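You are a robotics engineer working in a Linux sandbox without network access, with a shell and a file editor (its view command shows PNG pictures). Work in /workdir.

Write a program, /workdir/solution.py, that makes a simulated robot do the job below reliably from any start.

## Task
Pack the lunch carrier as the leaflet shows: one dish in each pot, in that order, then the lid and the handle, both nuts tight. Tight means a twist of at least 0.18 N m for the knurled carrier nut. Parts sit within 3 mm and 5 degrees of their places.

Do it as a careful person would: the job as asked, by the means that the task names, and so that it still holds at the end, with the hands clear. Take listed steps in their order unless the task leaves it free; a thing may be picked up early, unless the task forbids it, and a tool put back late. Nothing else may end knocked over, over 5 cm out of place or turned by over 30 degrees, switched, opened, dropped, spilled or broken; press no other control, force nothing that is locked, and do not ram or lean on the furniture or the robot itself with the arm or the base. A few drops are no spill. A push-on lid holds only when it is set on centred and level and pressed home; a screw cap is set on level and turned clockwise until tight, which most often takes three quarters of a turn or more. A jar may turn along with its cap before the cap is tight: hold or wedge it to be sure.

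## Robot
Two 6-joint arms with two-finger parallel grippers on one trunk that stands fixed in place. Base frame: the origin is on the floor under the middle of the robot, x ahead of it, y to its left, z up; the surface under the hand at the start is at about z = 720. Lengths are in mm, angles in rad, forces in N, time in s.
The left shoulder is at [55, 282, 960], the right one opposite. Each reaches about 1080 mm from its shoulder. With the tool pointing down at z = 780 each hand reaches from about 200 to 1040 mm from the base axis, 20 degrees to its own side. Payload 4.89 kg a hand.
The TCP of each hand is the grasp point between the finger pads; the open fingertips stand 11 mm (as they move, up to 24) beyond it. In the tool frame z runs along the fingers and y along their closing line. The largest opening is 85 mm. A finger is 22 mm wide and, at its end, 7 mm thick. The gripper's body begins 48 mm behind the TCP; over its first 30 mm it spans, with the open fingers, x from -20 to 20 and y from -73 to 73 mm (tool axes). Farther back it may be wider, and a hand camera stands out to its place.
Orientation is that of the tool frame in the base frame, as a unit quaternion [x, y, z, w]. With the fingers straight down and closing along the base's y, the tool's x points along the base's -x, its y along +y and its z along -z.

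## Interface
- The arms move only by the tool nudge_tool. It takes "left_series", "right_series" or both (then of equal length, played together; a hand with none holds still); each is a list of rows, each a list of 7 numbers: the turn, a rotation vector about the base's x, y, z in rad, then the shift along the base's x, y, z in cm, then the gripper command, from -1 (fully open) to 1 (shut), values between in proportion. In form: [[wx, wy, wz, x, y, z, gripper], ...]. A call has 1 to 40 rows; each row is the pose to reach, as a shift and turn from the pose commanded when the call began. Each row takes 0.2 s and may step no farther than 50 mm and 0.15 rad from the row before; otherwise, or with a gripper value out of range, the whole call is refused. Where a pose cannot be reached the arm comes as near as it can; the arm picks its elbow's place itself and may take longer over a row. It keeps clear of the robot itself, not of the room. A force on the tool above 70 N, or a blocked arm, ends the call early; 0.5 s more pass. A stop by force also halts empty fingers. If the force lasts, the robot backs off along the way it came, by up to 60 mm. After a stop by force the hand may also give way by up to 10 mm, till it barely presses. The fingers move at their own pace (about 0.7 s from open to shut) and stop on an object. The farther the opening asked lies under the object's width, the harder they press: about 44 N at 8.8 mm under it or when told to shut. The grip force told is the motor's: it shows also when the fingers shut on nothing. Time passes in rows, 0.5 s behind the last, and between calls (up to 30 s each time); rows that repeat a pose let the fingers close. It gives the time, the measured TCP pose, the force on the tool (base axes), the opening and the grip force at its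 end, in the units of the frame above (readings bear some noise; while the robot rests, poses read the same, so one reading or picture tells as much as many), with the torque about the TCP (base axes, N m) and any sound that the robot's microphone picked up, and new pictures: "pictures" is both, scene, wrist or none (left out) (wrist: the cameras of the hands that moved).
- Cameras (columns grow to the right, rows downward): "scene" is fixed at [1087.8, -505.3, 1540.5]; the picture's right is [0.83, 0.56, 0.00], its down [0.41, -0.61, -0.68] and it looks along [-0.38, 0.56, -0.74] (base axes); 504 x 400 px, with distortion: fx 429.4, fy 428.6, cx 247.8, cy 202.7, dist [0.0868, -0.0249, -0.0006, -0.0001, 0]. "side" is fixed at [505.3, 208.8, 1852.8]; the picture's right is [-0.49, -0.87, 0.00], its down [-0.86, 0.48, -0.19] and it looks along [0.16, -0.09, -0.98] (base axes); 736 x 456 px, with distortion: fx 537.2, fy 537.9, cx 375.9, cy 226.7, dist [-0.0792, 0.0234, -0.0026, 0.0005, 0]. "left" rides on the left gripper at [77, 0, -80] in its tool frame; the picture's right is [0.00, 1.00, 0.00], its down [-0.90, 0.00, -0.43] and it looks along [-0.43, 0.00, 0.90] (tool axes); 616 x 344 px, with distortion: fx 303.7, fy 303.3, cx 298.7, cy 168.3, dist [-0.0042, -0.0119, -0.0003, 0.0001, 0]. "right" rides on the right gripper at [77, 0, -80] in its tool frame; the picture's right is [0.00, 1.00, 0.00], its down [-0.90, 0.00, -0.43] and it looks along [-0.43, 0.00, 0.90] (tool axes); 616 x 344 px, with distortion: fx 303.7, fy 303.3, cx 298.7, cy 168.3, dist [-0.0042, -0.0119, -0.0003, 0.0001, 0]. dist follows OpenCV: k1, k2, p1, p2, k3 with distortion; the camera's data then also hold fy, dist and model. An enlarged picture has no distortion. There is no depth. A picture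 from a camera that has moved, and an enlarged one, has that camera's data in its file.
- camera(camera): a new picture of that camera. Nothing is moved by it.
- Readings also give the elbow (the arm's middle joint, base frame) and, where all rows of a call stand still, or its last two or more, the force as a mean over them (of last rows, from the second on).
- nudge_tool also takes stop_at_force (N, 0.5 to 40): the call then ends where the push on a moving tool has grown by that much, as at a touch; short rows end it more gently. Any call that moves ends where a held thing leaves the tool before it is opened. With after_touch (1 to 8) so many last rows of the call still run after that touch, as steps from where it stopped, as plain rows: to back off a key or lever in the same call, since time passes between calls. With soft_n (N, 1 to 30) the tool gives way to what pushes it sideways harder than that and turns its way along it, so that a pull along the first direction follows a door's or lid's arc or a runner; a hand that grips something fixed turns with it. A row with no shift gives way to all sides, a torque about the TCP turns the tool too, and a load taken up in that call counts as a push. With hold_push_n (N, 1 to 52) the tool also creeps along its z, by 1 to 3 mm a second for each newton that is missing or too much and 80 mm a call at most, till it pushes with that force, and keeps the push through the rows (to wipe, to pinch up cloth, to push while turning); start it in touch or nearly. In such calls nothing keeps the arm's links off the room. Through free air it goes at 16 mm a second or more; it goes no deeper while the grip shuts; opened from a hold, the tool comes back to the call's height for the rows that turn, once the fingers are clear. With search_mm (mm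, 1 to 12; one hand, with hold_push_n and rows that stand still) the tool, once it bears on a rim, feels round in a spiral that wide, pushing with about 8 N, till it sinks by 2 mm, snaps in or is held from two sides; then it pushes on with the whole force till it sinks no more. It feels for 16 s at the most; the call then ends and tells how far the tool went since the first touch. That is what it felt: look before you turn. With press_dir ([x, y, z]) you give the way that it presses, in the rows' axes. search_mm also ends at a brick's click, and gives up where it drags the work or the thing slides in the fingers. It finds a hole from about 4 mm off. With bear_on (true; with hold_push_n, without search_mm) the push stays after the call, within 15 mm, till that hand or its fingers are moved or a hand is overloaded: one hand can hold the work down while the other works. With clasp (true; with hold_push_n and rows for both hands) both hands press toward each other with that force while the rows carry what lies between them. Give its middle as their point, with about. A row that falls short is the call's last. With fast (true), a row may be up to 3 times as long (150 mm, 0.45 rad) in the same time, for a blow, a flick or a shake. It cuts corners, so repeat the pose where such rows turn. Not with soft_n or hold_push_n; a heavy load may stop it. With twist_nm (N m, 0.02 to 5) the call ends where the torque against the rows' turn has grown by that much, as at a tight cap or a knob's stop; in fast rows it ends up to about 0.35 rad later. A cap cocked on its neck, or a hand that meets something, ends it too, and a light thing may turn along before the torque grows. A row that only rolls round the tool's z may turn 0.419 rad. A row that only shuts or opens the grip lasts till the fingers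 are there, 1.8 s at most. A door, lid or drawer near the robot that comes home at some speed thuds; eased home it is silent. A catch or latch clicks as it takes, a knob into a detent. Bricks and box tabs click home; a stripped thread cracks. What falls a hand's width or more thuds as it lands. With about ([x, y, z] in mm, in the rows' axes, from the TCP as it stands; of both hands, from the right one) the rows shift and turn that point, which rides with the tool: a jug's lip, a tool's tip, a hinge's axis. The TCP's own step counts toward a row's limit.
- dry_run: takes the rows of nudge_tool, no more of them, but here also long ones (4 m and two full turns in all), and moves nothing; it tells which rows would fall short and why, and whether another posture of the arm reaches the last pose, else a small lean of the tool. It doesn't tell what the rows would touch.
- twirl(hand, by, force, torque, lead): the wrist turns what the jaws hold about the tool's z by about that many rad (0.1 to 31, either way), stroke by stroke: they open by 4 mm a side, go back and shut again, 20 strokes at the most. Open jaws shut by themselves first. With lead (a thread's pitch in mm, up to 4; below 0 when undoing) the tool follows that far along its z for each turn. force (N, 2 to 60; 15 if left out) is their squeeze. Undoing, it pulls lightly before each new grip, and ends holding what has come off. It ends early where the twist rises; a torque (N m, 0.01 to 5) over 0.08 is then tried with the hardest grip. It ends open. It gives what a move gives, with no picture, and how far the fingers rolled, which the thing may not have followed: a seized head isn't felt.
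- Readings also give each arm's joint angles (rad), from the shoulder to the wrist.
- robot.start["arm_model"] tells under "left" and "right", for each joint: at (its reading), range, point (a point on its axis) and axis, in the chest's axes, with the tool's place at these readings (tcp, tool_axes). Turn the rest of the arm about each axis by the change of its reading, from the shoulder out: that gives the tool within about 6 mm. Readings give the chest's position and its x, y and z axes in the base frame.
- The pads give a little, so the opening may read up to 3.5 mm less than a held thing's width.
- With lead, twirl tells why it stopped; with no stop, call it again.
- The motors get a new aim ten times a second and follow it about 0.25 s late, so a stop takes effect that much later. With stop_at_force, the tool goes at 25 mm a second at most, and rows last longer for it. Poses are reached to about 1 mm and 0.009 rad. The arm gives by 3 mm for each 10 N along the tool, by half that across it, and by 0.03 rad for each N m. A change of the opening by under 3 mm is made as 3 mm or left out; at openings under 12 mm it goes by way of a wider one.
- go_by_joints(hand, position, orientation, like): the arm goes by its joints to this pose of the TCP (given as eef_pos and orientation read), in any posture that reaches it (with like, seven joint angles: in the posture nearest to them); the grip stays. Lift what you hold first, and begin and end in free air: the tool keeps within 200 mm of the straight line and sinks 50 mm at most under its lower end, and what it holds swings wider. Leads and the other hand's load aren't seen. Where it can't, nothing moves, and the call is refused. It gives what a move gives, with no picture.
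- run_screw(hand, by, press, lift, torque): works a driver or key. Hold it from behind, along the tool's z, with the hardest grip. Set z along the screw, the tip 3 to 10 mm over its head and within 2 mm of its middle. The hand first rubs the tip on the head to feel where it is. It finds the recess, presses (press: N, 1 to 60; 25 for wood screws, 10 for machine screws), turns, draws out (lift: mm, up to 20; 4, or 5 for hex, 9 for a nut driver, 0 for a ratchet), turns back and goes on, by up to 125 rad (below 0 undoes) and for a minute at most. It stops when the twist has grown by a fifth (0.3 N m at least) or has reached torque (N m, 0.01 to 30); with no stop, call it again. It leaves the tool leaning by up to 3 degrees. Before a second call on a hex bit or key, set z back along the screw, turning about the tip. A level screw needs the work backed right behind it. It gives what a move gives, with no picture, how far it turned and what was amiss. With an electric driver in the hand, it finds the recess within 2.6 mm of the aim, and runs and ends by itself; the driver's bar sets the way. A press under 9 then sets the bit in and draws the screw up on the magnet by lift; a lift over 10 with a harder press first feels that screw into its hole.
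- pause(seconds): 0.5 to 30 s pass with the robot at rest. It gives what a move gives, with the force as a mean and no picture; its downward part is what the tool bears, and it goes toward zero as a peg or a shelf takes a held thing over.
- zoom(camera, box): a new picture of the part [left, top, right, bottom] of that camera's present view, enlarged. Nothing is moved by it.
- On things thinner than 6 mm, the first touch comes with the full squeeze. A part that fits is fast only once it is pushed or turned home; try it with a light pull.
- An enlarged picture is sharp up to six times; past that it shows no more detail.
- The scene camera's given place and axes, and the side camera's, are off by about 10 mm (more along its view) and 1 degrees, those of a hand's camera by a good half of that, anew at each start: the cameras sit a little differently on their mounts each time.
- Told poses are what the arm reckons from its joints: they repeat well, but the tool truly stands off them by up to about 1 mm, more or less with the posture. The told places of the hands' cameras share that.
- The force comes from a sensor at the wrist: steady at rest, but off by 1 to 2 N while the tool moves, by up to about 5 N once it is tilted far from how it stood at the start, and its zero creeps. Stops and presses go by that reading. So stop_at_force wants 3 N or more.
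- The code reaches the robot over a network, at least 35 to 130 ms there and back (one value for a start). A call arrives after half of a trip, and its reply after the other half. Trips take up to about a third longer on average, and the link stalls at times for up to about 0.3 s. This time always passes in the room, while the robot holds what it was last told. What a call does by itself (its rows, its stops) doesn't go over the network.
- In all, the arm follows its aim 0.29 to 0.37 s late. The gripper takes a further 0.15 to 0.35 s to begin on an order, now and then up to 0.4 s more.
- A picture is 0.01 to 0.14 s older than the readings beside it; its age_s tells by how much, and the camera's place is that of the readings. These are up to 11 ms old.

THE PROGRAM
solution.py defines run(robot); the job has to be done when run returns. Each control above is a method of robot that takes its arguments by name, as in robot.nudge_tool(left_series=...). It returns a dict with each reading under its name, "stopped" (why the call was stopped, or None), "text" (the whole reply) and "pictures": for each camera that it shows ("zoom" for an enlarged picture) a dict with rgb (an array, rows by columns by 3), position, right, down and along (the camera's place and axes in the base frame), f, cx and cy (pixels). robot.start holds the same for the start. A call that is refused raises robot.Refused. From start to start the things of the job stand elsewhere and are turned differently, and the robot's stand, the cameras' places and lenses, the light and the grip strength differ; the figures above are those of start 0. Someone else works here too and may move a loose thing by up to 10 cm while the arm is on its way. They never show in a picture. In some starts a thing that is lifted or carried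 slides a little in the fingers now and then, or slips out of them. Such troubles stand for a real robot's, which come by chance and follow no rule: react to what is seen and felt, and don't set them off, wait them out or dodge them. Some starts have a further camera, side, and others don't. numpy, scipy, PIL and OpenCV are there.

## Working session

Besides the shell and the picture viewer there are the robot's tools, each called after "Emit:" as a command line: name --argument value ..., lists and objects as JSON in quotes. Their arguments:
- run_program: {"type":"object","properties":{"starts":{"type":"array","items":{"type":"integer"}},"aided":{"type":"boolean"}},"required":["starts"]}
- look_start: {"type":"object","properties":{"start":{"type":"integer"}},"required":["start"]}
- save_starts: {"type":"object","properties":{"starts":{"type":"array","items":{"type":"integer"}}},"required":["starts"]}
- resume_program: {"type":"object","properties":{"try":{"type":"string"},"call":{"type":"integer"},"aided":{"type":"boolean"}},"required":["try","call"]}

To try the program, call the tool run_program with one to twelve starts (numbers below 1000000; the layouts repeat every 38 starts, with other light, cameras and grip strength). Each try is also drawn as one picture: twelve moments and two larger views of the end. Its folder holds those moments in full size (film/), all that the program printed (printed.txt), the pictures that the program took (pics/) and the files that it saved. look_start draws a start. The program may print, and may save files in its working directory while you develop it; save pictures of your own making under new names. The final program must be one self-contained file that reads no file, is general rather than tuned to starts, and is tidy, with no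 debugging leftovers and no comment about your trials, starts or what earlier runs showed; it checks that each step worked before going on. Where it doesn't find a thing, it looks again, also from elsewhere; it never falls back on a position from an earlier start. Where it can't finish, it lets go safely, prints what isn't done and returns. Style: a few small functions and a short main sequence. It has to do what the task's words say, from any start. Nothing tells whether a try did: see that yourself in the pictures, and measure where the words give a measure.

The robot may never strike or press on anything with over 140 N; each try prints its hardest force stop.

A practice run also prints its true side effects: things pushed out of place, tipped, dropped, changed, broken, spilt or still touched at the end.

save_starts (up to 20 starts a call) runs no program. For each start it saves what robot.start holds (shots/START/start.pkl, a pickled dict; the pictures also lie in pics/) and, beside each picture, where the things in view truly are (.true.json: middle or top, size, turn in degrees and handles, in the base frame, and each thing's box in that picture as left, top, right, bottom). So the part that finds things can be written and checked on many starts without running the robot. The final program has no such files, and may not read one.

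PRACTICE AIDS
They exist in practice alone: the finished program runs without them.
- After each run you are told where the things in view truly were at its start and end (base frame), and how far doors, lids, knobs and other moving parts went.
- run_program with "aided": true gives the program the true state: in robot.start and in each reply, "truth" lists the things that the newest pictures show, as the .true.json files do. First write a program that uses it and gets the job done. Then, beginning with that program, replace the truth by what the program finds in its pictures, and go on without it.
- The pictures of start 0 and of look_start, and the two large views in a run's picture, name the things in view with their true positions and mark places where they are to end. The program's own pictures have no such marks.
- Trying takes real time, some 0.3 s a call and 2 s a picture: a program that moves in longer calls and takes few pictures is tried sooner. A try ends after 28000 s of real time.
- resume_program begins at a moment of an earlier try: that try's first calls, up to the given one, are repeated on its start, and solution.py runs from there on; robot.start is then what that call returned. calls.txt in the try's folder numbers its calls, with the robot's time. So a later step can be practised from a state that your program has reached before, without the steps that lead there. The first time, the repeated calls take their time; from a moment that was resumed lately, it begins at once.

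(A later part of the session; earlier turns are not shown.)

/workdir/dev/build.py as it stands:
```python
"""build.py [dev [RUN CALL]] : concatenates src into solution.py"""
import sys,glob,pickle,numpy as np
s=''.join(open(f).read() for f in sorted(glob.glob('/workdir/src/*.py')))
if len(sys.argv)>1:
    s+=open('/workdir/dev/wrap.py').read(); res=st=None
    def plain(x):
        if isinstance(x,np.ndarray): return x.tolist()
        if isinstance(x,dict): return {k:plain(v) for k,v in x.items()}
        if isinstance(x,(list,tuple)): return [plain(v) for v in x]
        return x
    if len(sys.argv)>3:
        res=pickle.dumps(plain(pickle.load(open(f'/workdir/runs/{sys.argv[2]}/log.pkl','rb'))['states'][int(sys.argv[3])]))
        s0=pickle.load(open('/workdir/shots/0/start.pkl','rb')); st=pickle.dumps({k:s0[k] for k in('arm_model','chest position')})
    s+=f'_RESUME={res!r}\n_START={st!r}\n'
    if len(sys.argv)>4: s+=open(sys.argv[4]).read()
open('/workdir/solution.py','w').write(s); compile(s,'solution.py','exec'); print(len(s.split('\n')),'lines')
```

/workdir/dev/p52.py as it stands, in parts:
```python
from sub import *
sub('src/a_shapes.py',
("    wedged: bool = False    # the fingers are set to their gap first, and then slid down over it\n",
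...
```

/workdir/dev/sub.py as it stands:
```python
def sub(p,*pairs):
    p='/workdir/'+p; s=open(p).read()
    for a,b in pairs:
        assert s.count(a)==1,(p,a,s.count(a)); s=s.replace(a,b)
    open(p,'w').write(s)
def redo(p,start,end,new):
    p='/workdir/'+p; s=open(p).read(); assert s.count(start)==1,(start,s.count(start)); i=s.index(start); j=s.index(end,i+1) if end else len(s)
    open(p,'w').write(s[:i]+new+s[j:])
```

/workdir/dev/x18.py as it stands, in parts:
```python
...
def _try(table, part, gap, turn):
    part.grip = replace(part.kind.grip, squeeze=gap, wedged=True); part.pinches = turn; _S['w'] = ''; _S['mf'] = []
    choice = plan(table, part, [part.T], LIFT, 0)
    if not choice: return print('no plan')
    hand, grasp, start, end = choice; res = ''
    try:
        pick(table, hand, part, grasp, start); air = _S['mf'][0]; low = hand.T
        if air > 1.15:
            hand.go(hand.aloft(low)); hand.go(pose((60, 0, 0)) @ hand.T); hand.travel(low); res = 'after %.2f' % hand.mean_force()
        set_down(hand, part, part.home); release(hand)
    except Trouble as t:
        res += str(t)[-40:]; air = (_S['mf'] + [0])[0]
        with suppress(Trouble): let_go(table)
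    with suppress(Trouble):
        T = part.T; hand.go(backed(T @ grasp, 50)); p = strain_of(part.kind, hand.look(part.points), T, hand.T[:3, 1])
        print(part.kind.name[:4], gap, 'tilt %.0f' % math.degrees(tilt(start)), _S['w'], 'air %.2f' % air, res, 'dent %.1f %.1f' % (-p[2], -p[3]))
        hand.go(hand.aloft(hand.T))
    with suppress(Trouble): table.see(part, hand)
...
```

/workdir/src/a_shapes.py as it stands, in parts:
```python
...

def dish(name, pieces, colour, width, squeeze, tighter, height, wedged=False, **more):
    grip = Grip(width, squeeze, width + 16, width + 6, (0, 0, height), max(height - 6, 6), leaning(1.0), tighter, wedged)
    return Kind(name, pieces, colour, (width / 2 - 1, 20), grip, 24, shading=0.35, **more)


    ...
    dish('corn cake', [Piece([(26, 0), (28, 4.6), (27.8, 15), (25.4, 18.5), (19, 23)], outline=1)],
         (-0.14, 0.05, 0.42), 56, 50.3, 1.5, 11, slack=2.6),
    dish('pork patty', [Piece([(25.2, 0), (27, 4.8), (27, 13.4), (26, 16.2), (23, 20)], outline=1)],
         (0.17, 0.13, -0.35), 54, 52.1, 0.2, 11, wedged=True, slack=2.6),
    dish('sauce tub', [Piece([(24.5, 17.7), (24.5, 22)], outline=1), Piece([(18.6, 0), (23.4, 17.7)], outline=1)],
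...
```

```bash
cd /workdir; cat > dev/p53.py <<'EOF'
from sub import *
sub('src/a_shapes.py',("height, wedged=False, **more):","height, wedged=False):"),("shading=0.35, **more)","shading=0.35, slack=2.6)"),
("1.5, 11, slack=2.6)","1.5, 11)"),("wedged=True, slack=2.6)","wedged=True)"))
EOF
PYTHONPATH=dev:$PYTHONPATH python dev/p53.py; grep -n -A9 "^DISHES" src/a_shapes.py; python dev/build.py dev; df -h /workdir | tail -1
```

```text
237:DISHES = [
238-    dish('corn cake', [Piece([(26, 0), (28, 4.6), (27.8, 15), (25.4, 18.5), (19, 23)], outline=1)],
239-         (-0.14, 0.05, 0.42), 56, 50.3, 1.5, 11),
240-    dish('pork patty', [Piece([(25.2, 0), (27, 4.8), (27, 13.4), (26, 16.2), (23, 20)], outline=1)],
241-         (0.17, 0.13, -0.35), 54, 52.1, 0.2, 11, wedged=True),
242-    dish('sauce tub', [Piece([(24.5, 17.7), (24.5, 22)], outline=1), Piece([(18.6, 0), (23.4, 17.7)], outline=1)],
243-         (-0.75, -0.13, -0.08), 49, 47, 0.4, 18),
244-    dish('flan', [Piece([(27, 19), (27, 20)], rings=[(27, 20), (23.9, 20)]), Piece([(21, 0), (25.5, 19)])],
245-         (0.15, -0.5, 0.03), 54, 48, 0.6, 18)]
246-
1516 lines
/dev/vda        252G  4.3G   77G   6% /
```

Emit:
run_program --starts '[304,306,319,321,323,325,341,316,317,330,333,338]'

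```text
start 304: the program ran to its end; ended at 4819 s after 2701 calls; force stops 0; side effects: none; picture: runs/054_start304/film.png
truly, at the start (base frame, mm): lunch carrier frame middle [749.0, 70.0, 816.0], turned -88.0 degrees; carrier pot middle [783.0, 250.0, 749.0], turned -148.0 degrees; thick corn cake middle [707.0, -240.0, 744.0], turned 49.0 degrees; carrier pot middle [620.0, 240.0, 749.0], turned -88.0 degrees; pork patty middle [765.0, -319.0, 745.0], turned -88.0 degrees; carrier pot middle [822.0, 459.0, 749.0], turned -49.0 degrees; green sauce tub middle [603.0, -225.0, 744.0], turned 177.0 degrees; carrier pot middle [579.0, 438.0, 749.0], turned 82.0 degrees; little caramel flan middle [597.0, -304.0, 742.0], turned -23.0 degrees; carrier lid middle [634.0, -99.0, 744.0], turned -88.0 degrees; carrier handle middle [614.0, 65.0, 760.0], turned -88.0 degrees; knurled carrier nut middle [819.0, -49.0, 738.0], turned -160.0 degrees; knurled carrier nut middle [833.0, -151.0, 738.0], turned -48.0 degrees; green serving mat middle [713.0, -276.0, 732.0], turned -88.0 degrees; lunch board middle [699.0, 68.0, 725.0], turned -88.0 degrees
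truly, at the end (base frame, mm): lunch carrier frame middle [747.0, 70.0, 816.0], turned -96.0 degrees; carrier pot middle [746.0, 69.0, 754.0], turned 84.0 degrees; thick corn cake middle [746.0, 70.0, 751.0], turned 28.0 degrees; carrier pot middle [746.0, 69.0, 788.0], turned -96.0 degrees; pork patty middle [746.0, 68.0, 786.0], turned 148.0 degrees; carrier pot middle [746.0, 69.0, 822.0], turned -96.0 degrees; green sauce tub middle [746.0, 68.0, 820.0], turned 98.0 degrees; carrier pot middle [746.0, 70.0, 856.0], turned -95.0 degrees; little caramel flan middle [744.0, 69.0, 853.0], turned -32.0 degrees; carrier lid middle [745.0, 70.0, 885.0], turned -96.0 degrees; carrier handle middle [746.0, 71.0, 910.0], turned -96.0 degrees; knurled carrier nut middle [754.0, 138.0, 891.0], turned -66.0 degrees; knurled carrier nut middle [740.0, 3.0, 891.0], turned 48.0 degrees; green serving mat middle [713.0, -277.0, 732.0], turned -88.0 degrees
[253] Trying again: the fingers got no hold on the pork patty.
[299] Trying again: the fingers got no hold on the pork patty.
[344] Trying again: the fingers got no hold on the pork patty.
[390] Trying again: the fingers got no hold on the pork patty.
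[436] Trying again: the fingers got no hold on the pork patty.
[482] Trying again: the fingers got no hold on the pork patty.
[2175] Trying again: a nut is not down and tight.
[2605] tight left 7.0 0.31
[2683] tight right 9.0 0.33
[2693] The carrier is packed, and both nuts are tight.
[2701] END 4819 s

start 306: the program ran to its end; ended at 1549 s after 937 calls; force stops 0; side effects: none; picture: runs/054_start306/film.png
truly, at the start (base frame, mm): lunch carrier frame middle [855.0, -7.0, 816.0], turned -90.0 degrees; carrier pot middle [877.0, 168.0, 749.0], turned -90.0 degrees; thick corn cake middle [686.0, -326.0, 742.0], turned 7.0 degrees; carrier pot middle [733.0, 168.0, 749.0], turned -90.0 degrees; pork patty middle [864.0, -145.0, 741.0], turned 68.0 degrees; carrier pot middle [937.0, 359.0, 749.0], turned 84.0 degrees; green sauce tub middle [779.0, -330.0, 745.0], turned -179.0 degrees; carrier pot middle [694.0, 426.0, 749.0], turned -26.0 degrees; little caramel flan middle [694.0, -406.0, 743.0], turned 66.0 degrees; carrier lid middle [733.0, -172.0, 744.0], turned -90.0 degrees; carrier handle middle [720.0, -7.0, 760.0], turned -90.0 degrees; knurled carrier nut middle [975.0, 133.0, 728.0], turned -111.0 degrees; knurled carrier nut middle [904.0, -241.0, 738.0], turned -139.0 degrees; green serving mat middle [805.0, -352.0, 732.0], turned -90.0 degrees; lunch board middle [805.0, -7.0, 725.0], turned -90.0 degrees
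truly, at the end (base frame, mm): lunch carrier frame middle [855.0, -7.0, 816.0], turned -90.0 degrees; carrier pot middle [855.0, -7.0, 755.0], turned -90.0 degrees; thick corn cake middle [855.0, -8.0, 752.0], turned 97.0 degrees; carrier pot middle [855.0, -6.0, 789.0], turned -90.0 degrees; pork patty middle [856.0, -8.0, 787.0], turned 70.0 degrees; carrier pot middle [856.0, -7.0, 823.0], turned 91.0 degrees; green sauce tub middle [854.0, -8.0, 821.0], turned -105.0 degrees; carrier pot middle [855.0, -7.0, 857.0], turned -90.0 degrees; little caramel flan middle [855.0, -6.0, 854.0], turned -9.0 degrees; carrier lid middle [856.0, -7.0, 886.0], turned -89.0 degrees; carrier handle middle [855.0, -8.0, 910.0], turned -89.0 degrees; knurled carrier nut middle [975.0, 133.0, 728.0], turned -111.0 degrees; knurled carrier nut middle [987.0, -13.0, 728.0], turned -163.0 degrees
[337] Trying again: the fingers got no hold on the sauce tub.
[372] Trying again: the fingers got no hold on the sauce tub.
[451] Trying again: the fingers got no hold on the sauce tub.
[480] Trying again: the pot slipped out of the fingers.
[558] Trying again: the fingers got no hold on the flan.
[708] Trying again: the nut slipped out of the fingers.
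[741] Trying again: the nut was not where it had been.
[761] Trying again: the nut has shifted.
[784] Trying again: the nut has shifted.
[936] The job is not done: the nut is not to be found.
[937] END 1549 s

start 319: the program ran to its end; ended at 2420 s after 1375 calls; force stops 0; side effects: none; picture: runs/054_start319/film.png
truly, at the start (base frame, mm): lunch carrier frame middle [850.0, 32.0, 816.0], turned -92.0 degrees; carrier pot middle [878.0, 206.0, 749.0], turned -92.0 degrees; thick corn cake middle [838.0, -267.0, 744.0], turned -92.0 degrees; carrier pot middle [735.0, 212.0, 749.0], turned -92.0 degrees; pork patty middle [799.0, -371.0, 745.0], turned 56.0 degrees; carrier pot middle [910.0, 390.0, 749.0], turned 70.0 degrees; green sauce tub middle [661.0, -281.0, 741.0], turned 102.0 degrees; carrier pot middle [684.0, 405.0, 749.0], turned 77.0 degrees; little caramel flan middle [707.0, -380.0, 744.0], turned 104.0 degrees; carrier lid middle [721.0, -128.0, 744.0], turned -92.0 degrees; carrier handle middle [715.0, 38.0, 760.0], turned -92.0 degrees; knurled carrier nut middle [947.0, -144.0, 732.0], turned -81.0 degrees; knurled carrier nut middle [878.0, -109.0, 738.0], turned -142.0 degrees; green serving mat middle [786.0, -310.0, 732.0], turned -92.0 degrees; lunch board middle [800.0, 34.0, 725.0], turned -92.0 degrees
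truly, at the end (base frame, mm): lunch carrier frame middle [854.0, 37.0, 816.0], turned -96.0 degrees; carrier pot middle [854.0, 37.0, 754.0], turned -97.0 degrees; thick corn cake middle [854.0, 38.0, 751.0], turned 65.0 degrees; carrier pot middle [854.0, 38.0, 788.0], turned -96.0 degrees; pork patty middle [853.0, 37.0, 786.0], turned 96.0 degrees; carrier pot middle [853.0, 37.0, 822.0], turned 84.0 degrees; green sauce tub middle [854.0, 38.0, 820.0], turned 63.0 degrees; carrier pot middle [854.0, 37.0, 856.0], turned -97.0 degrees; little caramel flan middle [853.0, 37.0, 853.0], turned 112.0 degrees; carrier lid middle [853.0, 37.0, 885.0], turned -97.0 degrees; carrier handle middle [854.0, 37.0, 910.0], turned -97.0 degrees; knurled carrier nut middle [846.0, -30.0, 891.0], turned 144.0 degrees; knurled carrier nut middle [861.0, 105.0, 891.0], turned 31.0 degrees
[163] Trying again: the fingers got no hold on the corn cake.
[202] Trying again: the fingers got no hold on the corn cake.
[412] Trying again: the pot slipped out of the fingers.
[445] Trying again: the pot was not where it had been.
[808] Trying again: the fingers missed the nut.
[844] Trying again: the nut was not where it had been.
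[1341] tight left 40.0 0.29
[1357] tight right 40.0 0.39
[1367] The carrier is packed, and both nuts are tight.
[1375] END 2420 s

start 321: the program ran to its end; ended at 2067 s after 1140 calls; force stops 0; side effects: none; picture: runs/054_start321/film.png
truly, at the start (base frame, mm): lunch carrier frame middle [839.0, 30.0, 816.0], turned -2.0 degrees; carrier pot middle [900.0, 189.0, 749.0], turned -94.0 degrees; thick corn cake middle [646.0, -270.0, 738.0], turned 152.0 degrees; carrier pot middle [725.0, 232.0, 749.0], turned 172.0 degrees; pork patty middle [818.0, -390.0, 745.0], turned -62.0 degrees; carrier pot middle [936.0, 426.0, 749.0], turned 83.0 degrees; green sauce tub middle [784.0, -268.0, 745.0], turned -178.0 degrees; carrier pot middle [727.0, 393.0, 749.0], turned -168.0 degrees; little caramel flan middle [681.0, -358.0, 742.0], turned 87.0 degrees; carrier lid middle [735.0, -142.0, 744.0], turned -94.0 degrees; carrier handle middle [732.0, 24.0, 760.0], turned -94.0 degrees; knurled carrier nut middle [992.0, 194.0, 728.0], turned 9.0 degrees; knurled carrier nut middle [949.0, -173.0, 738.0], turned 119.0 degrees; green serving mat middle [796.0, -326.0, 732.0], turned -94.0 degrees
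truly, at the end (base frame, mm): lunch carrier frame middle [842.0, 28.0, 816.0], turned 87.0 degrees; carrier pot middle [841.0, 28.0, 754.0], turned -93.0 degrees; thick corn cake middle [841.0, 28.0, 751.0], turned -91.0 degrees; carrier pot middle [842.0, 28.0, 788.0], turned -93.0 degrees; pork patty middle [842.0, 28.0, 786.0], turned 53.0 degrees; carrier pot middle [841.0, 28.0, 856.0], turned 87.0 degrees; green sauce tub middle [842.0, 27.0, 820.0], turned -60.0 degrees; carrier pot middle [842.0, 27.0, 822.0], turned -93.0 degrees; little caramel flan middle [842.0, 28.0, 853.0], turned -171.0 degrees; carrier lid middle [840.0, 28.0, 885.0], turned -93.0 degrees; carrier handle middle [840.0, 28.0, 910.0], turned -93.0 degrees; knurled carrier nut middle [845.0, 95.0, 891.0], turned 160.0 degrees; knurled carrier nut middle [839.0, -40.0, 891.0], turned 41.0 degrees
[1111] tight right 40.0 0.36
[1122] tight left 41.0 0.38
[1132] The carrier is packed, and both nuts are tight.
[1140] END 2067 s

start 323: the program ran to its end; ended at 2303 s after 1343 calls; force stops 0; side effects: none; picture: runs/054_start323/film.png
truly, at the start (base frame, mm): lunch carrier frame middle [903.0, -16.0, 816.0], turned -89.0 degrees; carrier pot middle [921.0, 159.0, 749.0], turned -89.0 degrees; thick corn cake middle [734.0, -320.0, 741.0], turned -69.0 degrees; carrier pot middle [777.0, 156.0, 749.0], turned -89.0 degrees; pork patty middle [731.0, -438.0, 741.0], turned 35.0 degrees; carrier pot middle [967.0, 384.0, 749.0], turned 47.0 degrees; green sauce tub middle [869.0, -325.0, 745.0], turned -172.0 degrees; carrier pot middle [765.0, 373.0, 749.0], turned -92.0 degrees; little caramel flan middle [875.0, -444.0, 744.0], turned -46.0 degrees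; carrier lid middle [784.0, -184.0, 744.0], turned -89.0 degrees; carrier handle middle [768.0, -19.0, 760.0], turned -89.0 degrees; knurled carrier nut middle [935.0, -140.0, 738.0], turned 81.0 degrees; knurled carrier nut middle [931.0, -189.0, 738.0], turned 54.0 degrees; green serving mat middle [860.0, -362.0, 732.0], turned -89.0 degrees
truly, at the end (base frame, mm): lunch carrier frame middle [904.0, -16.0, 816.0], turned -89.0 degrees; carrier pot middle [904.0, -16.0, 754.0], turned -90.0 degrees; thick corn cake middle [904.0, -15.0, 751.0], turned -21.0 degrees; carrier pot middle [905.0, -16.0, 788.0], turned -89.0 degrees; pork patty middle [905.0, -15.0, 786.0], turned 143.0 degrees; carrier pot middle [904.0, -16.0, 822.0], turned -90.0 degrees; green sauce tub middle [905.0, -15.0, 820.0], turned -125.0 degrees; carrier pot middle [905.0, -15.0, 856.0], turned 91.0 degrees; little caramel flan middle [904.0, -15.0, 853.0], turned -29.0 degrees; carrier lid middle [904.0, -15.0, 885.0], turned -90.0 degrees; carrier handle middle [905.0, -15.0, 910.0], turned -89.0 degrees; knurled carrier nut middle [903.0, 52.0, 891.0], turned -161.0 degrees; knurled carrier nut middle [904.0, -84.0, 891.0], turned -117.0 degrees
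[252] Trying again: the fingers got no hold on the pork patty.
[295] Trying again: the fingers got no hold on the pork patty.
[338] Trying again: the fingers got no hold on the pork patty.
[381] Trying again: the fingers got no hold on the pork patty.
[1193] Trying again: the left arm fell short.
[1305] tight right 1 0.44
[1325] tight left 2.0 0.41
[1335] The carrier is packed, and both nuts are tight.
[1343] END 2303 s

start 325: the program ran to its end; ended at 2112 s after 1197 calls; force stops 0; side effects: none; picture: runs/054_start325/film.png
truly, at the start (base frame, mm): lunch carrier frame middle [798.0, -55.0, 816.0], turned -91.0 degrees; carrier pot middle [822.0, 120.0, 749.0], turned -91.0 degrees; thick corn cake middle [795.0, -355.0, 744.0], turned -91.0 degrees; carrier pot middle [678.0, 121.0, 749.0], turned -91.0 degrees; pork patty middle [763.0, -473.0, 745.0], turned 156.0 degrees; carrier pot middle [855.0, 369.0, 749.0], turned 8.0 degrees; green sauce tub middle [609.0, -392.0, 741.0], turned -15.0 degrees; carrier pot middle [653.0, 342.0, 749.0], turned -62.0 degrees; little caramel flan middle [643.0, -498.0, 739.0], turned 172.0 degrees; carrier lid middle [697.0, -243.0, 744.0], turned -168.0 degrees; carrier handle middle [663.0, -54.0, 760.0], turned -91.0 degrees; knurled carrier nut middle [873.0, -318.0, 738.0], turned -62.0 degrees; knurled carrier nut middle [925.0, 20.0, 728.0], turned -145.0 degrees; green serving mat middle [745.0, -400.0, 732.0], turned -91.0 degrees; lunch board middle [748.0, -55.0, 725.0], turned -91.0 degrees
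truly, at the end (base frame, mm): lunch carrier frame middle [798.0, -54.0, 816.0], turned -91.0 degrees; carrier pot middle [798.0, -55.0, 754.0], turned 88.0 degrees; thick corn cake middle [799.0, -55.0, 751.0], turned -62.0 degrees; carrier pot middle [799.0, -54.0, 788.0], turned -91.0 degrees; pork patty middle [799.0, -54.0, 786.0], turned -143.0 degrees; carrier pot middle [799.0, -54.0, 856.0], turned -91.0 degrees; green sauce tub middle [799.0, -55.0, 820.0], turned 14.0 degrees; carrier pot middle [799.0, -55.0, 822.0], turned -92.0 degrees; little caramel flan middle [798.0, -54.0, 853.0], turned 108.0 degrees; carrier lid middle [799.0, -54.0, 885.0], turned -91.0 degrees; carrier handle middle [799.0, -55.0, 910.0], turned -91.0 degrees; knurled carrier nut middle [797.0, -122.0, 891.0], turned -124.0 degrees; knurled carrier nut middle [800.0, 14.0, 891.0], turned 26.0 degrees
[256] Trying again: the fingers got no hold on the pork patty.
[300] Trying again: the fingers got no hold on the pork patty.
[1133] tight right 41.0 0.36
[1179] tight left 42.0 0.40
[1189] The carrier is packed, and both nuts are tight.
[1197] END 2112 s

start 341: the program ran to its end; ended at 2040 s after 1111 calls; force stops 0; side effects: none; picture: runs/054_start341/film.png
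truly, at the start (base frame, mm): lunch carrier frame middle [800.0, 22.0, 816.0], turned -91.0 degrees; carrier pot middle [825.0, 197.0, 749.0], turned -91.0 degrees; thick corn cake middle [796.0, -278.0, 744.0], turned -91.0 degrees; carrier pot middle [681.0, 199.0, 749.0], turned -91.0 degrees; pork patty middle [610.0, -370.0, 741.0], turned 88.0 degrees; carrier pot middle [872.0, 443.0, 749.0], turned 151.0 degrees; green sauce tub middle [636.0, -288.0, 744.0], turned -171.0 degrees; carrier pot middle [676.0, 457.0, 749.0], turned 110.0 degrees; little caramel flan middle [704.0, -396.0, 744.0], turned -8.0 degrees; carrier lid middle [676.0, -141.0, 744.0], turned -91.0 degrees; carrier handle middle [665.0, 24.0, 760.0], turned -91.0 degrees; knurled carrier nut middle [867.0, -113.0, 738.0], turned 58.0 degrees; knurled carrier nut middle [869.0, -167.0, 738.0], turned 159.0 degrees; green serving mat middle [745.0, -322.0, 732.0], turned -91.0 degrees; lunch board middle [750.0, 23.0, 725.0], turned -91.0 degrees
truly, at the end (base frame, mm): lunch carrier frame middle [800.0, 25.0, 816.0], turned -91.0 degrees; carrier pot middle [800.0, 25.0, 754.0], turned 88.0 degrees; thick corn cake middle [800.0, 25.0, 751.0], turned -62.0 degrees; carrier pot middle [799.0, 24.0, 788.0], turned -92.0 degrees; pork patty middle [799.0, 25.0, 786.0], turned 116.0 degrees; carrier pot middle [800.0, 25.0, 822.0], turned 89.0 degrees; green sauce tub middle [800.0, 26.0, 820.0], turned -142.0 degrees; carrier pot middle [799.0, 24.0, 856.0], turned 88.0 degrees; little caramel flan middle [800.0, 25.0, 853.0], turned -10.0 degrees; carrier lid middle [800.0, 24.0, 885.0], turned -91.0 degrees; carrier handle middle [800.0, 24.0, 910.0], turned -92.0 degrees;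 knurled carrier nut middle [802.0, 93.0, 891.0], turned -47.0 degrees; knurled carrier nut middle [799.0, -43.0, 891.0], turned 92.0 degrees
[1084] tight right 41.0 0.43
[1093] tight left 42.0 0.46
[1103] The carrier is packed, and both nuts are tight.
[1111] END 2040 s

start 316: the program ran to its end; ended at 2036 s after 1161 calls; force stops 0; side effects: none; picture: runs/054_start316/film.png
truly, at the start (base frame, mm): lunch carrier frame middle [794.0, -33.0, 816.0], turned -90.0 degrees; carrier pot middle [816.0, 143.0, 749.0], turned -90.0 degrees; thick corn cake middle [797.0, -367.0, 744.0], turned 3.0 degrees; carrier pot middle [672.0, 142.0, 749.0], turned -90.0 degrees; pork patty middle [715.0, -436.0, 745.0], turned 82.0 degrees; carrier pot middle [854.0, 386.0, 749.0], turned 47.0 degrees; green sauce tub middle [589.0, -38.0, 738.0], turned -98.0 degrees; carrier pot middle [662.0, 417.0, 747.0], turned 78.0 degrees; little caramel flan middle [615.0, -368.0, 740.0], turned -142.0 degrees; carrier lid middle [714.0, -236.0, 744.0], turned -164.0 degrees; carrier handle middle [659.0, -33.0, 760.0], turned -90.0 degrees; knurled carrier nut middle [927.0, -169.0, 728.0], turned 165.0 degrees; knurled carrier nut middle [883.0, -272.0, 738.0], turned -30.0 degrees; green serving mat middle [745.0, -378.0, 732.0], turned -90.0 degrees; lunch board middle [744.0, -33.0, 725.0], turned -90.0 degrees
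truly, at the end (base frame, mm): lunch carrier frame middle [794.0, -32.0, 816.0], turned -90.0 degrees; carrier pot middle [794.0, -33.0, 755.0], turned 91.0 degrees; thick corn cake middle [794.0, -33.0, 752.0], turned -26.0 degrees; carrier pot middle [794.0, -31.0, 788.0], turned -90.0 degrees; pork patty middle [794.0, -32.0, 786.0], turned 148.0 degrees; carrier pot middle [794.0, -32.0, 822.0], turned -90.0 degrees; green sauce tub middle [795.0, -34.0, 820.0], turned -128.0 degrees; carrier pot middle [794.0, -32.0, 856.0], turned -90.0 degrees; little caramel flan middle [794.0, -32.0, 853.0], turned -143.0 degrees; carrier lid middle [794.0, -32.0, 885.0], turned -90.0 degrees; carrier handle middle [795.0, -33.0, 910.0], turned 90.0 degrees; knurled carrier nut middle [793.0, 36.0, 891.0], turned 128.0 degrees; knurled carrier nut middle [794.0, -100.0, 891.0], turned -66.0 degrees
[270] Trying again: the fingers got no hold on the pork patty.
[314] Trying again: the fingers got no hold on the pork patty.
[1100] tight right 40 0.42
[1143] tight left 41.0 0.41
[1153] The carrier is packed, and both nuts are tight.
[1161] END 2036 s

start 317: the program ran to its end; ended at 2089 s after 1164 calls; force stops 0; side effects: none; picture: runs/054_start317/film.png
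truly, at the start (base frame, mm): lunch carrier frame middle [790.0, -76.0, 816.0], turned -90.0 degrees; carrier pot middle [870.0, 212.0, 749.0], turned 175.0 degrees; thick corn cake middle [782.0, -449.0, 744.0], turned -163.0 degrees; carrier pot middle [640.0, 152.0, 749.0], turned -124.0 degrees; pork patty middle [605.0, -382.0, 741.0], turned -175.0 degrees; carrier pot middle [838.0, 374.0, 747.0], turned 179.0 degrees; green sauce tub middle [796.0, -217.0, 741.0], turned 20.0 degrees; carrier pot middle [619.0, 354.0, 749.0], turned 44.0 degrees; little caramel flan middle [771.0, -340.0, 744.0], turned -77.0 degrees; carrier lid middle [669.0, -241.0, 744.0], turned -90.0 degrees; carrier handle middle [649.0, -41.0, 760.0], turned -77.0 degrees; knurled carrier nut middle [923.0, 10.0, 728.0], turned -36.0 degrees; knurled carrier nut middle [871.0, -301.0, 738.0], turned 142.0 degrees; green serving mat middle [741.0, -421.0, 732.0], turned -90.0 degrees
truly, at the end (base frame, mm): lunch carrier frame middle [790.0, -77.0, 816.0], turned -90.0 degrees; carrier pot middle [790.0, -78.0, 788.0], turned 90.0 degrees; thick corn cake middle [789.0, -79.0, 751.0], turned 167.0 degrees; carrier pot middle [790.0, -78.0, 754.0], turned 90.0 degrees; pork patty middle [791.0, -79.0, 786.0], turned 156.0 degrees; carrier pot middle [790.0, -78.0, 822.0], turned 90.0 degrees; green sauce tub middle [790.0, -79.0, 820.0], turned -56.0 degrees; carrier pot middle [790.0, -78.0, 856.0], turned -90.0 degrees; little caramel flan middle [790.0, -79.0, 853.0], turned -77.0 degrees; carrier lid middle [789.0, -77.0, 885.0], turned -90.0 degrees; carrier handle middle [789.0, -77.0, 910.0], turned -90.0 degrees; knurled carrier nut middle [791.0, -9.0, 891.0], turned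 125.0 degrees; knurled carrier nut middle [790.0, -145.0, 891.0], turned -104.0 degrees
[1123] tight left 41.0 0.33
[1146] tight right 41.0 0.34
[1156] The carrier is packed, and both nuts are tight.
[1164] END 2089 s

start 330: the program ran to its end; ended at 2380 s after 1300 calls; force stops 0; side effects: none; picture: runs/054_start330/film.png
truly, at the start (base frame, mm): lunch carrier frame middle [762.0, 26.0, 816.0], turned -89.0 degrees; carrier pot middle [828.0, 220.0, 749.0], turned -117.0 degrees; thick corn cake middle [589.0, -338.0, 740.0], turned -68.0 degrees; carrier pot middle [623.0, 218.0, 749.0], turned 79.0 degrees; pork patty middle [758.0, -385.0, 745.0], turned -41.0 degrees; carrier pot middle [859.0, 434.0, 748.0], turned -108.0 degrees; green sauce tub middle [678.0, -284.0, 745.0], turned 122.0 degrees; carrier pot middle [621.0, 413.0, 749.0], turned -53.0 degrees; little caramel flan middle [669.0, -366.0, 744.0], turned -89.0 degrees; carrier lid middle [643.0, -142.0, 744.0], turned -89.0 degrees; carrier handle middle [627.0, 23.0, 760.0], turned -89.0 degrees; knurled carrier nut middle [782.0, -168.0, 738.0], turned -57.0 degrees; knurled carrier nut middle [825.0, -237.0, 738.0], turned 36.0 degrees; green serving mat middle [718.0, -320.0, 732.0], turned -89.0 degrees; lunch board middle [712.0, 25.0, 725.0], turned -89.0 degrees
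truly, at the end (base frame, mm): lunch carrier frame middle [756.0, 23.0, 816.0], turned -94.0 degrees; carrier pot middle [756.0, 22.0, 754.0], turned -94.0 degrees; thick corn cake middle [755.0, 22.0, 751.0], turned -99.0 degrees; carrier pot middle [755.0, 22.0, 788.0], turned -94.0 degrees; pork patty middle [756.0, 23.0, 786.0], turned -43.0 degrees; carrier pot middle [755.0, 22.0, 856.0], turned 86.0 degrees; green sauce tub middle [756.0, 22.0, 820.0], turned 88.0 degrees; carrier pot middle [756.0, 22.0, 822.0], turned -93.0 degrees; little caramel flan middle [756.0, 22.0, 853.0], turned -93.0 degrees; carrier lid middle [756.0, 22.0, 885.0], turned -93.0 degrees; carrier handle middle [755.0, 23.0, 910.0], turned -94.0 degrees; knurled carrier nut middle [760.0, 90.0, 891.0], turned 45.0 degrees; knurled carrier nut middle [752.0, -45.0, 891.0], turned 151.0 degrees; green serving mat middle [719.0, -320.0, 732.0], turned -89.0 degrees
[113] Trying again: the fingers met something beside the pot.
[148] Trying again: the pot was not where it had been.
[313] Trying again: the fingers got no hold on the pork patty.
[358] Trying again: the fingers got no hold on the pork patty.
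[1262] tight right 41.0 0.45
[1282] tight left 42.0 0.37
[1292] The carrier is packed, and both nuts are tight.
[1300] END 2380 s

start 333: the program ran to its end; ended at 1244 s after 690 calls; force stops 0; side effects: none; picture: runs/054_start333/film.png
truly, at the start (base frame, mm): lunch carrier frame middle [755.0, -7.0, 816.0], turned -90.0 degrees; carrier pot middle [777.0, 168.0, 749.0], turned -90.0 degrees; thick corn cake middle [820.0, -280.0, 742.0], turned 122.0 degrees; carrier pot middle [633.0, 168.0, 749.0], turned -90.0 degrees; pork patty middle [551.0, -375.0, 738.0], turned -92.0 degrees; carrier pot middle [811.0, 392.0, 749.0], turned -80.0 degrees; green sauce tub middle [671.0, -319.0, 745.0], turned 139.0 degrees; carrier pot middle [570.0, 377.0, 749.0], turned -104.0 degrees; little caramel flan middle [759.0, -431.0, 744.0], turned -15.0 degrees; carrier lid middle [633.0, -172.0, 744.0], turned -90.0 degrees; carrier handle middle [620.0, -7.0, 760.0], turned -90.0 degrees; knurled carrier nut middle [830.0, -191.0, 738.0], turned 78.0 degrees; knurled carrier nut middle [869.0, 43.0, 728.0], turned -118.0 degrees; green serving mat middle [705.0, -352.0, 732.0], turned -90.0 degrees; lunch board middle [705.0, -7.0, 725.0], turned -90.0 degrees
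truly, at the end (base frame, mm): lunch carrier frame middle [755.0, -7.0, 816.0], turned -90.0 degrees; carrier pot middle [756.0, -7.0, 755.0], turned -90.0 degrees; thick corn cake middle [756.0, -7.0, 752.0], turned 151.0 degrees; carrier pot middle [756.0, -8.0, 789.0], turned 90.0 degrees; pork patty middle [755.0, -8.0, 787.0], turned -64.0 degrees; carrier pot middle [756.0, -7.0, 823.0], turned 90.0 degrees; green sauce tub middle [755.0, -5.0, 821.0], turned 168.0 degrees; carrier pot middle [755.0, -7.0, 857.0], turned 89.0 degrees; little caramel flan middle [755.0, -7.0, 854.0], turned -15.0 degrees; carrier lid middle [756.0, -7.0, 886.0], turned -90.0 degrees; carrier handle middle [667.0, -9.0, 740.0], turned -89.0 degrees; knurled carrier nut middle [830.0, -191.0, 738.0], turned 78.0 degrees; knurled carrier nut middle [869.0, 43.0, 728.0], turned -118.0 degrees; green serving mat middle [705.0, -352.0, 732.0], turned -90.0 degrees
[511] Trying again: the handle slipped out of the fingers.
[545] Trying again: the handle was not where it had been.
[553] Trying again: no way to grasp the handle.
[561] Trying again: no way to grasp the handle.
[569] Trying again: no way to grasp the handle.
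[577] Trying again: no way to grasp the handle.
[585] Trying again: no way to grasp the handle.
[593] Trying again: no way to grasp the handle.
[601] Trying again: no way to grasp the handle.
[609] Trying again: no way to grasp the handle.
[617] Trying again: no way to grasp the handle.
[625] Trying again: no way to grasp the handle.
[633] Trying again: no way to grasp the handle.
[641] Trying again: no way to grasp the handle.
[649] Trying again: no way to grasp the handle.
[657] Trying again: no way to grasp the handle.
[665] Trying again: no way to grasp the handle.
[673] Trying again: no way to grasp the handle.
[681] Trying again: no way to grasp the handle.
[689] Trying again: no way to grasp the handle.
[689] The job is not done: the handle could not be put in its place.
[690] END 1244 s

start 338: the program ran to its end; ended at 2243 s after 1296 calls; force stops 0; side effects: none; picture: runs/054_start338/film.png
truly, at the start (base frame, mm): lunch carrier frame middle [813.0, 102.0, 816.0], turned -88.0 degrees; carrier pot middle [829.0, 278.0, 749.0], turned -88.0 degrees; thick corn cake middle [823.0, -198.0, 744.0], turned -88.0 degrees; carrier pot middle [654.0, 294.0, 749.0], turned -140.0 degrees; pork patty middle [647.0, -354.0, 738.0], turned 169.0 degrees; carrier pot middle [880.0, 511.0, 749.0], turned -14.0 degrees; green sauce tub middle [616.0, -207.0, 737.0], turned 96.0 degrees; carrier pot middle [670.0, 505.0, 749.0], turned -94.0 degrees; little caramel flan middle [718.0, -210.0, 744.0], turned 67.0 degrees; carrier lid middle [697.0, -67.0, 744.0], turned -88.0 degrees; carrier handle middle [678.0, 98.0, 760.0], turned -88.0 degrees; knurled carrier nut middle [882.0, -93.0, 738.0], turned 22.0 degrees; knurled carrier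 nut middle [841.0, -10.0, 738.0], turned 103.0 degrees; green serving mat middle [774.0, -244.0, 732.0], turned -88.0 degrees; lunch board middle [763.0, 101.0, 725.0], turned -88.0 degrees
truly, at the end (base frame, mm): lunch carrier frame middle [813.0, 102.0, 816.0], turned -88.0 degrees; carrier pot middle [812.0, 102.0, 754.0], turned -88.0 degrees; thick corn cake middle [813.0, 102.0, 751.0], turned -116.0 degrees; carrier pot middle [812.0, 102.0, 788.0], turned -88.0 degrees; pork patty middle [814.0, 104.0, 786.0], turned -20.0 degrees; carrier pot middle [812.0, 102.0, 822.0], turned -88.0 degrees; green sauce tub middle [812.0, 102.0, 820.0], turned -35.0 degrees; carrier pot middle [812.0, 103.0, 856.0], turned 92.0 degrees; little caramel flan middle [813.0, 103.0, 853.0], turned 99.0 degrees; carrier lid middle [812.0, 103.0, 885.0], turned -88.0 degrees; carrier handle middle [812.0, 103.0, 910.0], turned -88.0 degrees; knurled carrier nut middle [815.0, 34.0, 891.0], turned -64.0 degrees; knurled carrier nut middle [811.0, 170.0, 891.0], turned 169.0 degrees
[168] Trying again: the fingers got no hold on the corn cake.
[293] Trying again: the pot does not go home.
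[380] Trying again: the fingers got no hold on the pork patty.
[1248] tight left 41.0 0.42
[1278] tight right 41.0 0.48
[1288] The carrier is packed, and both nuts are tight.
[1296] END 2243 s
```

```bash
cd /workdir; awk -F'[][ ]+' '$2>=690' runs/054_start306/log.txt | cut -c1-190 | head -70
```

```text
[ 691  1075 p190]  see handle right match 0.83 [855.9  -7.7 879.6] yaw -89.2 tilt 0.0 12.4s
[ 691  1075 p190]    carrier 0.81 [855.7  -7.3 730.1] yaw -89.5 tilt 0.0
[ 691  1075 p190] PACK nut
[ 691  1075 p190] PLAN nut 1 ('right', array([-0. , -0.1,  0. ]), array([ 0.1 , -0.02,  1.32])) 1.2s
[ 695  1093 p192]  see handle right match 0.81 [855.9  -7.8 879.5] yaw -89.2 tilt 0.0 12.1s
[ 695  1093 p192]    carrier 0.81 [855.6  -7.3 730.2] yaw -89.5 tilt 0.0
[ 699  1110 p194]  see nut right match 0.98 [ 904.5 -240.8  730.5] yaw 3.8 tilt 0.0 0.1s
[ 703  1116 p195]  see nut right match 0.95 [ 904.4 -240.9  730.3] yaw 1.3 tilt 0.0 0.1s
[ 708  1125 p195]    stop right stopped in row 6 (right hand): the held thing left the tool; [902.7, -241.0, 982.8] [-0.3, 0.4, -0.2] 23.2 ['heard: thud']
[ 708  1125 p195] >>> Trying again: the nut slipped out of the fingers.
[ 713  1130 p197]  see handle right match 0.84 [855.9  -7.7 879.5] yaw -89.2 tilt 0.0 13.2s
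[ 713  1130 p197]    carrier 0.82 [855.7  -7.3 730. ] yaw -89.5 tilt 0.0
[ 717  1149 p199]  see nut right match 0.29 [ 893.9 -262.2  722.8] yaw 79.9 tilt 0.0 2.0s
[ 721  1154 p201]  see nut right match 0.25 [ 897.5 -247.5  724.5] yaw -2.7 tilt 71.3 2.0s
[ 725  1160 p203]  see nut right match 0.90 [858.6 -68.6 859.4] yaw 89.6 tilt 36.7 0.4s
[ 725  1160 p203]    implausible nut
[ 741  1180 p210]  see nut right match 0.74 [ 880.2 -196.   728.7] yaw -46.2 tilt 45.2 2.2s
[ 741  1180 p210] >>> Trying again: the nut was not where it had been.
[ 745  1187 p212]  see handle right match 0.84 [855.9  -7.7 879.5] yaw -89.2 tilt 0.0 12.3s
[ 745  1187 p212]    carrier 0.82 [855.8  -7.3 729.9] yaw -89.6 tilt 0.0
[ 749  1204 p214]  see nut right match 0.74 [ 881.5 -197.2  727.7] yaw -27.9 tilt 45.4 2.0s
[ 749  1204 p214] PLAN nut 1 ('right', array([ 0.16, -0.47,  0.46]), array([ 0.29,  0.08, -1.3 ])) 0.4s
[ 753  1211 p216]  see handle right match 0.86 [855.9  -7.9 879.5] yaw -89.2 tilt 0.0 0.2s
[ 753  1211 p216]    carrier 0.82 [855.6  -7.5 730. ] yaw -89.5 tilt 0.0
[ 757  1216 p218]  see nut right match 0.74 [ 881.6 -197.4  727.4] yaw 20.9 tilt 45.2 1.9s
[ 761  1223 p219]  see nut right match 0.72 [ 873.8 -200.1  745.8] yaw 174.4 tilt 176.7 2.3s
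[ 761  1223 p219] >>> Trying again: the nut has shifted.
[ 768  1234 p221]  see handle right match 0.82 [855.9  -7.8 879.6] yaw -89.2 tilt 0.0 12.8s
[ 768  1234 p221]    carrier 0.81 [855.6  -7.3 730.2] yaw -89.5 tilt 0.0
[ 772  1252 p223]  see nut right match 0.73 [ 881.2 -196.6  728.5] yaw 12.8 tilt 46.5 2.0s
[ 772  1252 p223] PLAN nut 1 ('right', array([ 0.2 , -0.47,  0.48]), array([ 0.3 ,  0.  , -1.56])) 0.4s
[ 776  1258 p225]  see handle right match 0.82 [856.1  -7.8 879.5] yaw -89.2 tilt 0.0 11.7s
[ 776  1258 p225]    carrier 0.81 [855.8  -7.4 730. ] yaw -89.5 tilt 0.0
[ 780  1275 p227]  see nut right match 0.74 [ 881.9 -197.8  726.3] yaw -85.3 tilt 45.0 1.9s
[ 784  1282 p228]  see nut right match 0.67 [ 880.4 -202.7  724.9] yaw -143.1 tilt 35.2 2.9s
[ 784  1282 p228] >>> Trying again: the nut has shifted.
[ 791  1294 p230]  see handle right match 0.82 [855.8  -7.5 879.8] yaw -89.2 tilt 0.0 12.6s
[ 791  1294 p230]    carrier 0.80 [855.5  -7.1 730.4] yaw -89.5 tilt 0.0
[ 795  1311 p232]  see nut right match 0.76 [ 882.  -197.9  727.6] yaw 10.5 tilt 45.6 2.1s
[ 795  1311 p232] PLAN nut 1 ('right', array([ 0.13, -0.32,  0.19]), array([ 0.44, -0.11, -1.82])) 0.5s
[ 799  1317 p234]  see handle right match 0.81 [856.   -7.7 879.4] yaw -89.2 tilt 0.0 13.0s
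[ 799  1317 p234]    carrier 0.81 [855.7  -7.3 729.9] yaw -89.5 tilt 0.0
[ 803  1335 p236]  see nut right match 0.72 [ 882.  -198.   726.9] yaw -3.3 tilt 45.1 2.0s
[ 807  1342 p237]  see nut right match 0.69 [ 882.2 -198.1  726.6] yaw -75.2 tilt 45.2 1.0s
[ 814  1358 p238]    load ['nut 0.62', 'frame 0.81'] w 26.0 19.8 d [-3.83 -0.91  0.72] [ -9.6  -18.04   0.05] frame d [0.78 0.11] | [855.1 -78.  944.7] yaw -102.9 tilt 20.3 | [856.5  -7.2 72
[ 817  1363 p238]    stop right stopped in row 12 (right hand): the force on the tool change [847.9, -91.9, 930.5] [-0.1, 0.1, 3.6] 26.0 []
[ 818  1366 p238]    stop right stopped in row 3 (right hand): it sank and bears again, or i [847.8, -95.2, 922.9] [-0.4, 0.5, 3.2] 26.0 ['the right tool went since the first touch: [-0.2, -
[ 818  1366 p238]    release nut [ 72.56  -0.62 161.72] gf 19.7
[ 819  1368 p238]    stop right  [847.9, -95.3, 922.9] [0.0, 0.7, 3.4] 34.4 ['heard: thud']
[ 826  1379 p240]  see handle right match 0.84 [856.3  -7.7 879.1] yaw -89.1 tilt 0.0 13.0s
[ 826  1379 p240]    carrier 0.75 [856.   -7.1 729.7] yaw -89.3 tilt 0.0
[ 830  1396 p242]  see nut right match 0.93 [857.4 -68.3 861.6] yaw 84.6 tilt 36.5 0.5s
[ 830  1396 p242]    implausible nut
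[ 834  1400 p244]  see nut right match 0.82 [867.3 -63.5 866.3] yaw -40.8 tilt 94.0 1.8s
[ 834  1400 p244]    implausible nut
[ 838  1405 p246]  see nut right match 0.89 [858.2 -68.6 860.5] yaw 95.5 tilt 36.5 0.5s
[ 838  1405 p246]    implausible nut
[ 854  1425 p253]  see nut right match 0.31 [ 586.2 -327.7  755.7] yaw -68.9 tilt 0.0 2.1s
[ 858  1430 p255]  see nut right match 0.42 [ 589.6 -283.3  726.7] yaw 167.4 tilt 45.5 2.0s
[ 862  1436 p257]  see nut right match 0.38 [533.2 -94.9 776.1] yaw -94.7 tilt 103.1 2.1s
[ 866  1443 p259]  see nut right match 0.40 [ 592.7 -538.7  736.5] yaw 44.1 tilt 16.2 2.1s
[ 870  1450 p261]  see nut right match 0.48 [ 558.8 -108.5  750.8] yaw 128.5 tilt 60.9 2.0s
[ 886  1472 p268]  see nut right match 0.00 [964.6 -33.4 752.1] yaw 10.8 tilt 0.0 1.2s
[ 890  1478 p270]  see nut right match 0.31 [ 512.4 -198.7  757.5] yaw -92.7 tilt 0.0 2.0s
[ 894  1483 p272]  see nut right match 0.50 [ 515.7 -352.   734.9] yaw 172.1 tilt 64.0 2.0s
[ 898  1489 p274]  see nut right match 0.56 [ 576.6 -325.1  760.2] yaw 91.8 tilt 68.4 1.9s
[ 902  1494 p276]  see nut right match 0.49 [501.5 -65.7 740.4] yaw 43.6 tilt 49.2 1.9s
[ 918  1517 p283]  see nut right match 0.00 [1012.8   -0.3  684.5] yaw -3.3 tilt 0.0 1.1s
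[ 922  1522 p285]  see nut right match 0.39 [538.7 -91.3 745. ] yaw 9.2 tilt 0.0 2.0s
[ 926  1528 p287]  see nut right match 0.46 [ 588.4 -249.8  737.1] yaw -167.7 tilt 71.2 2.0s
```

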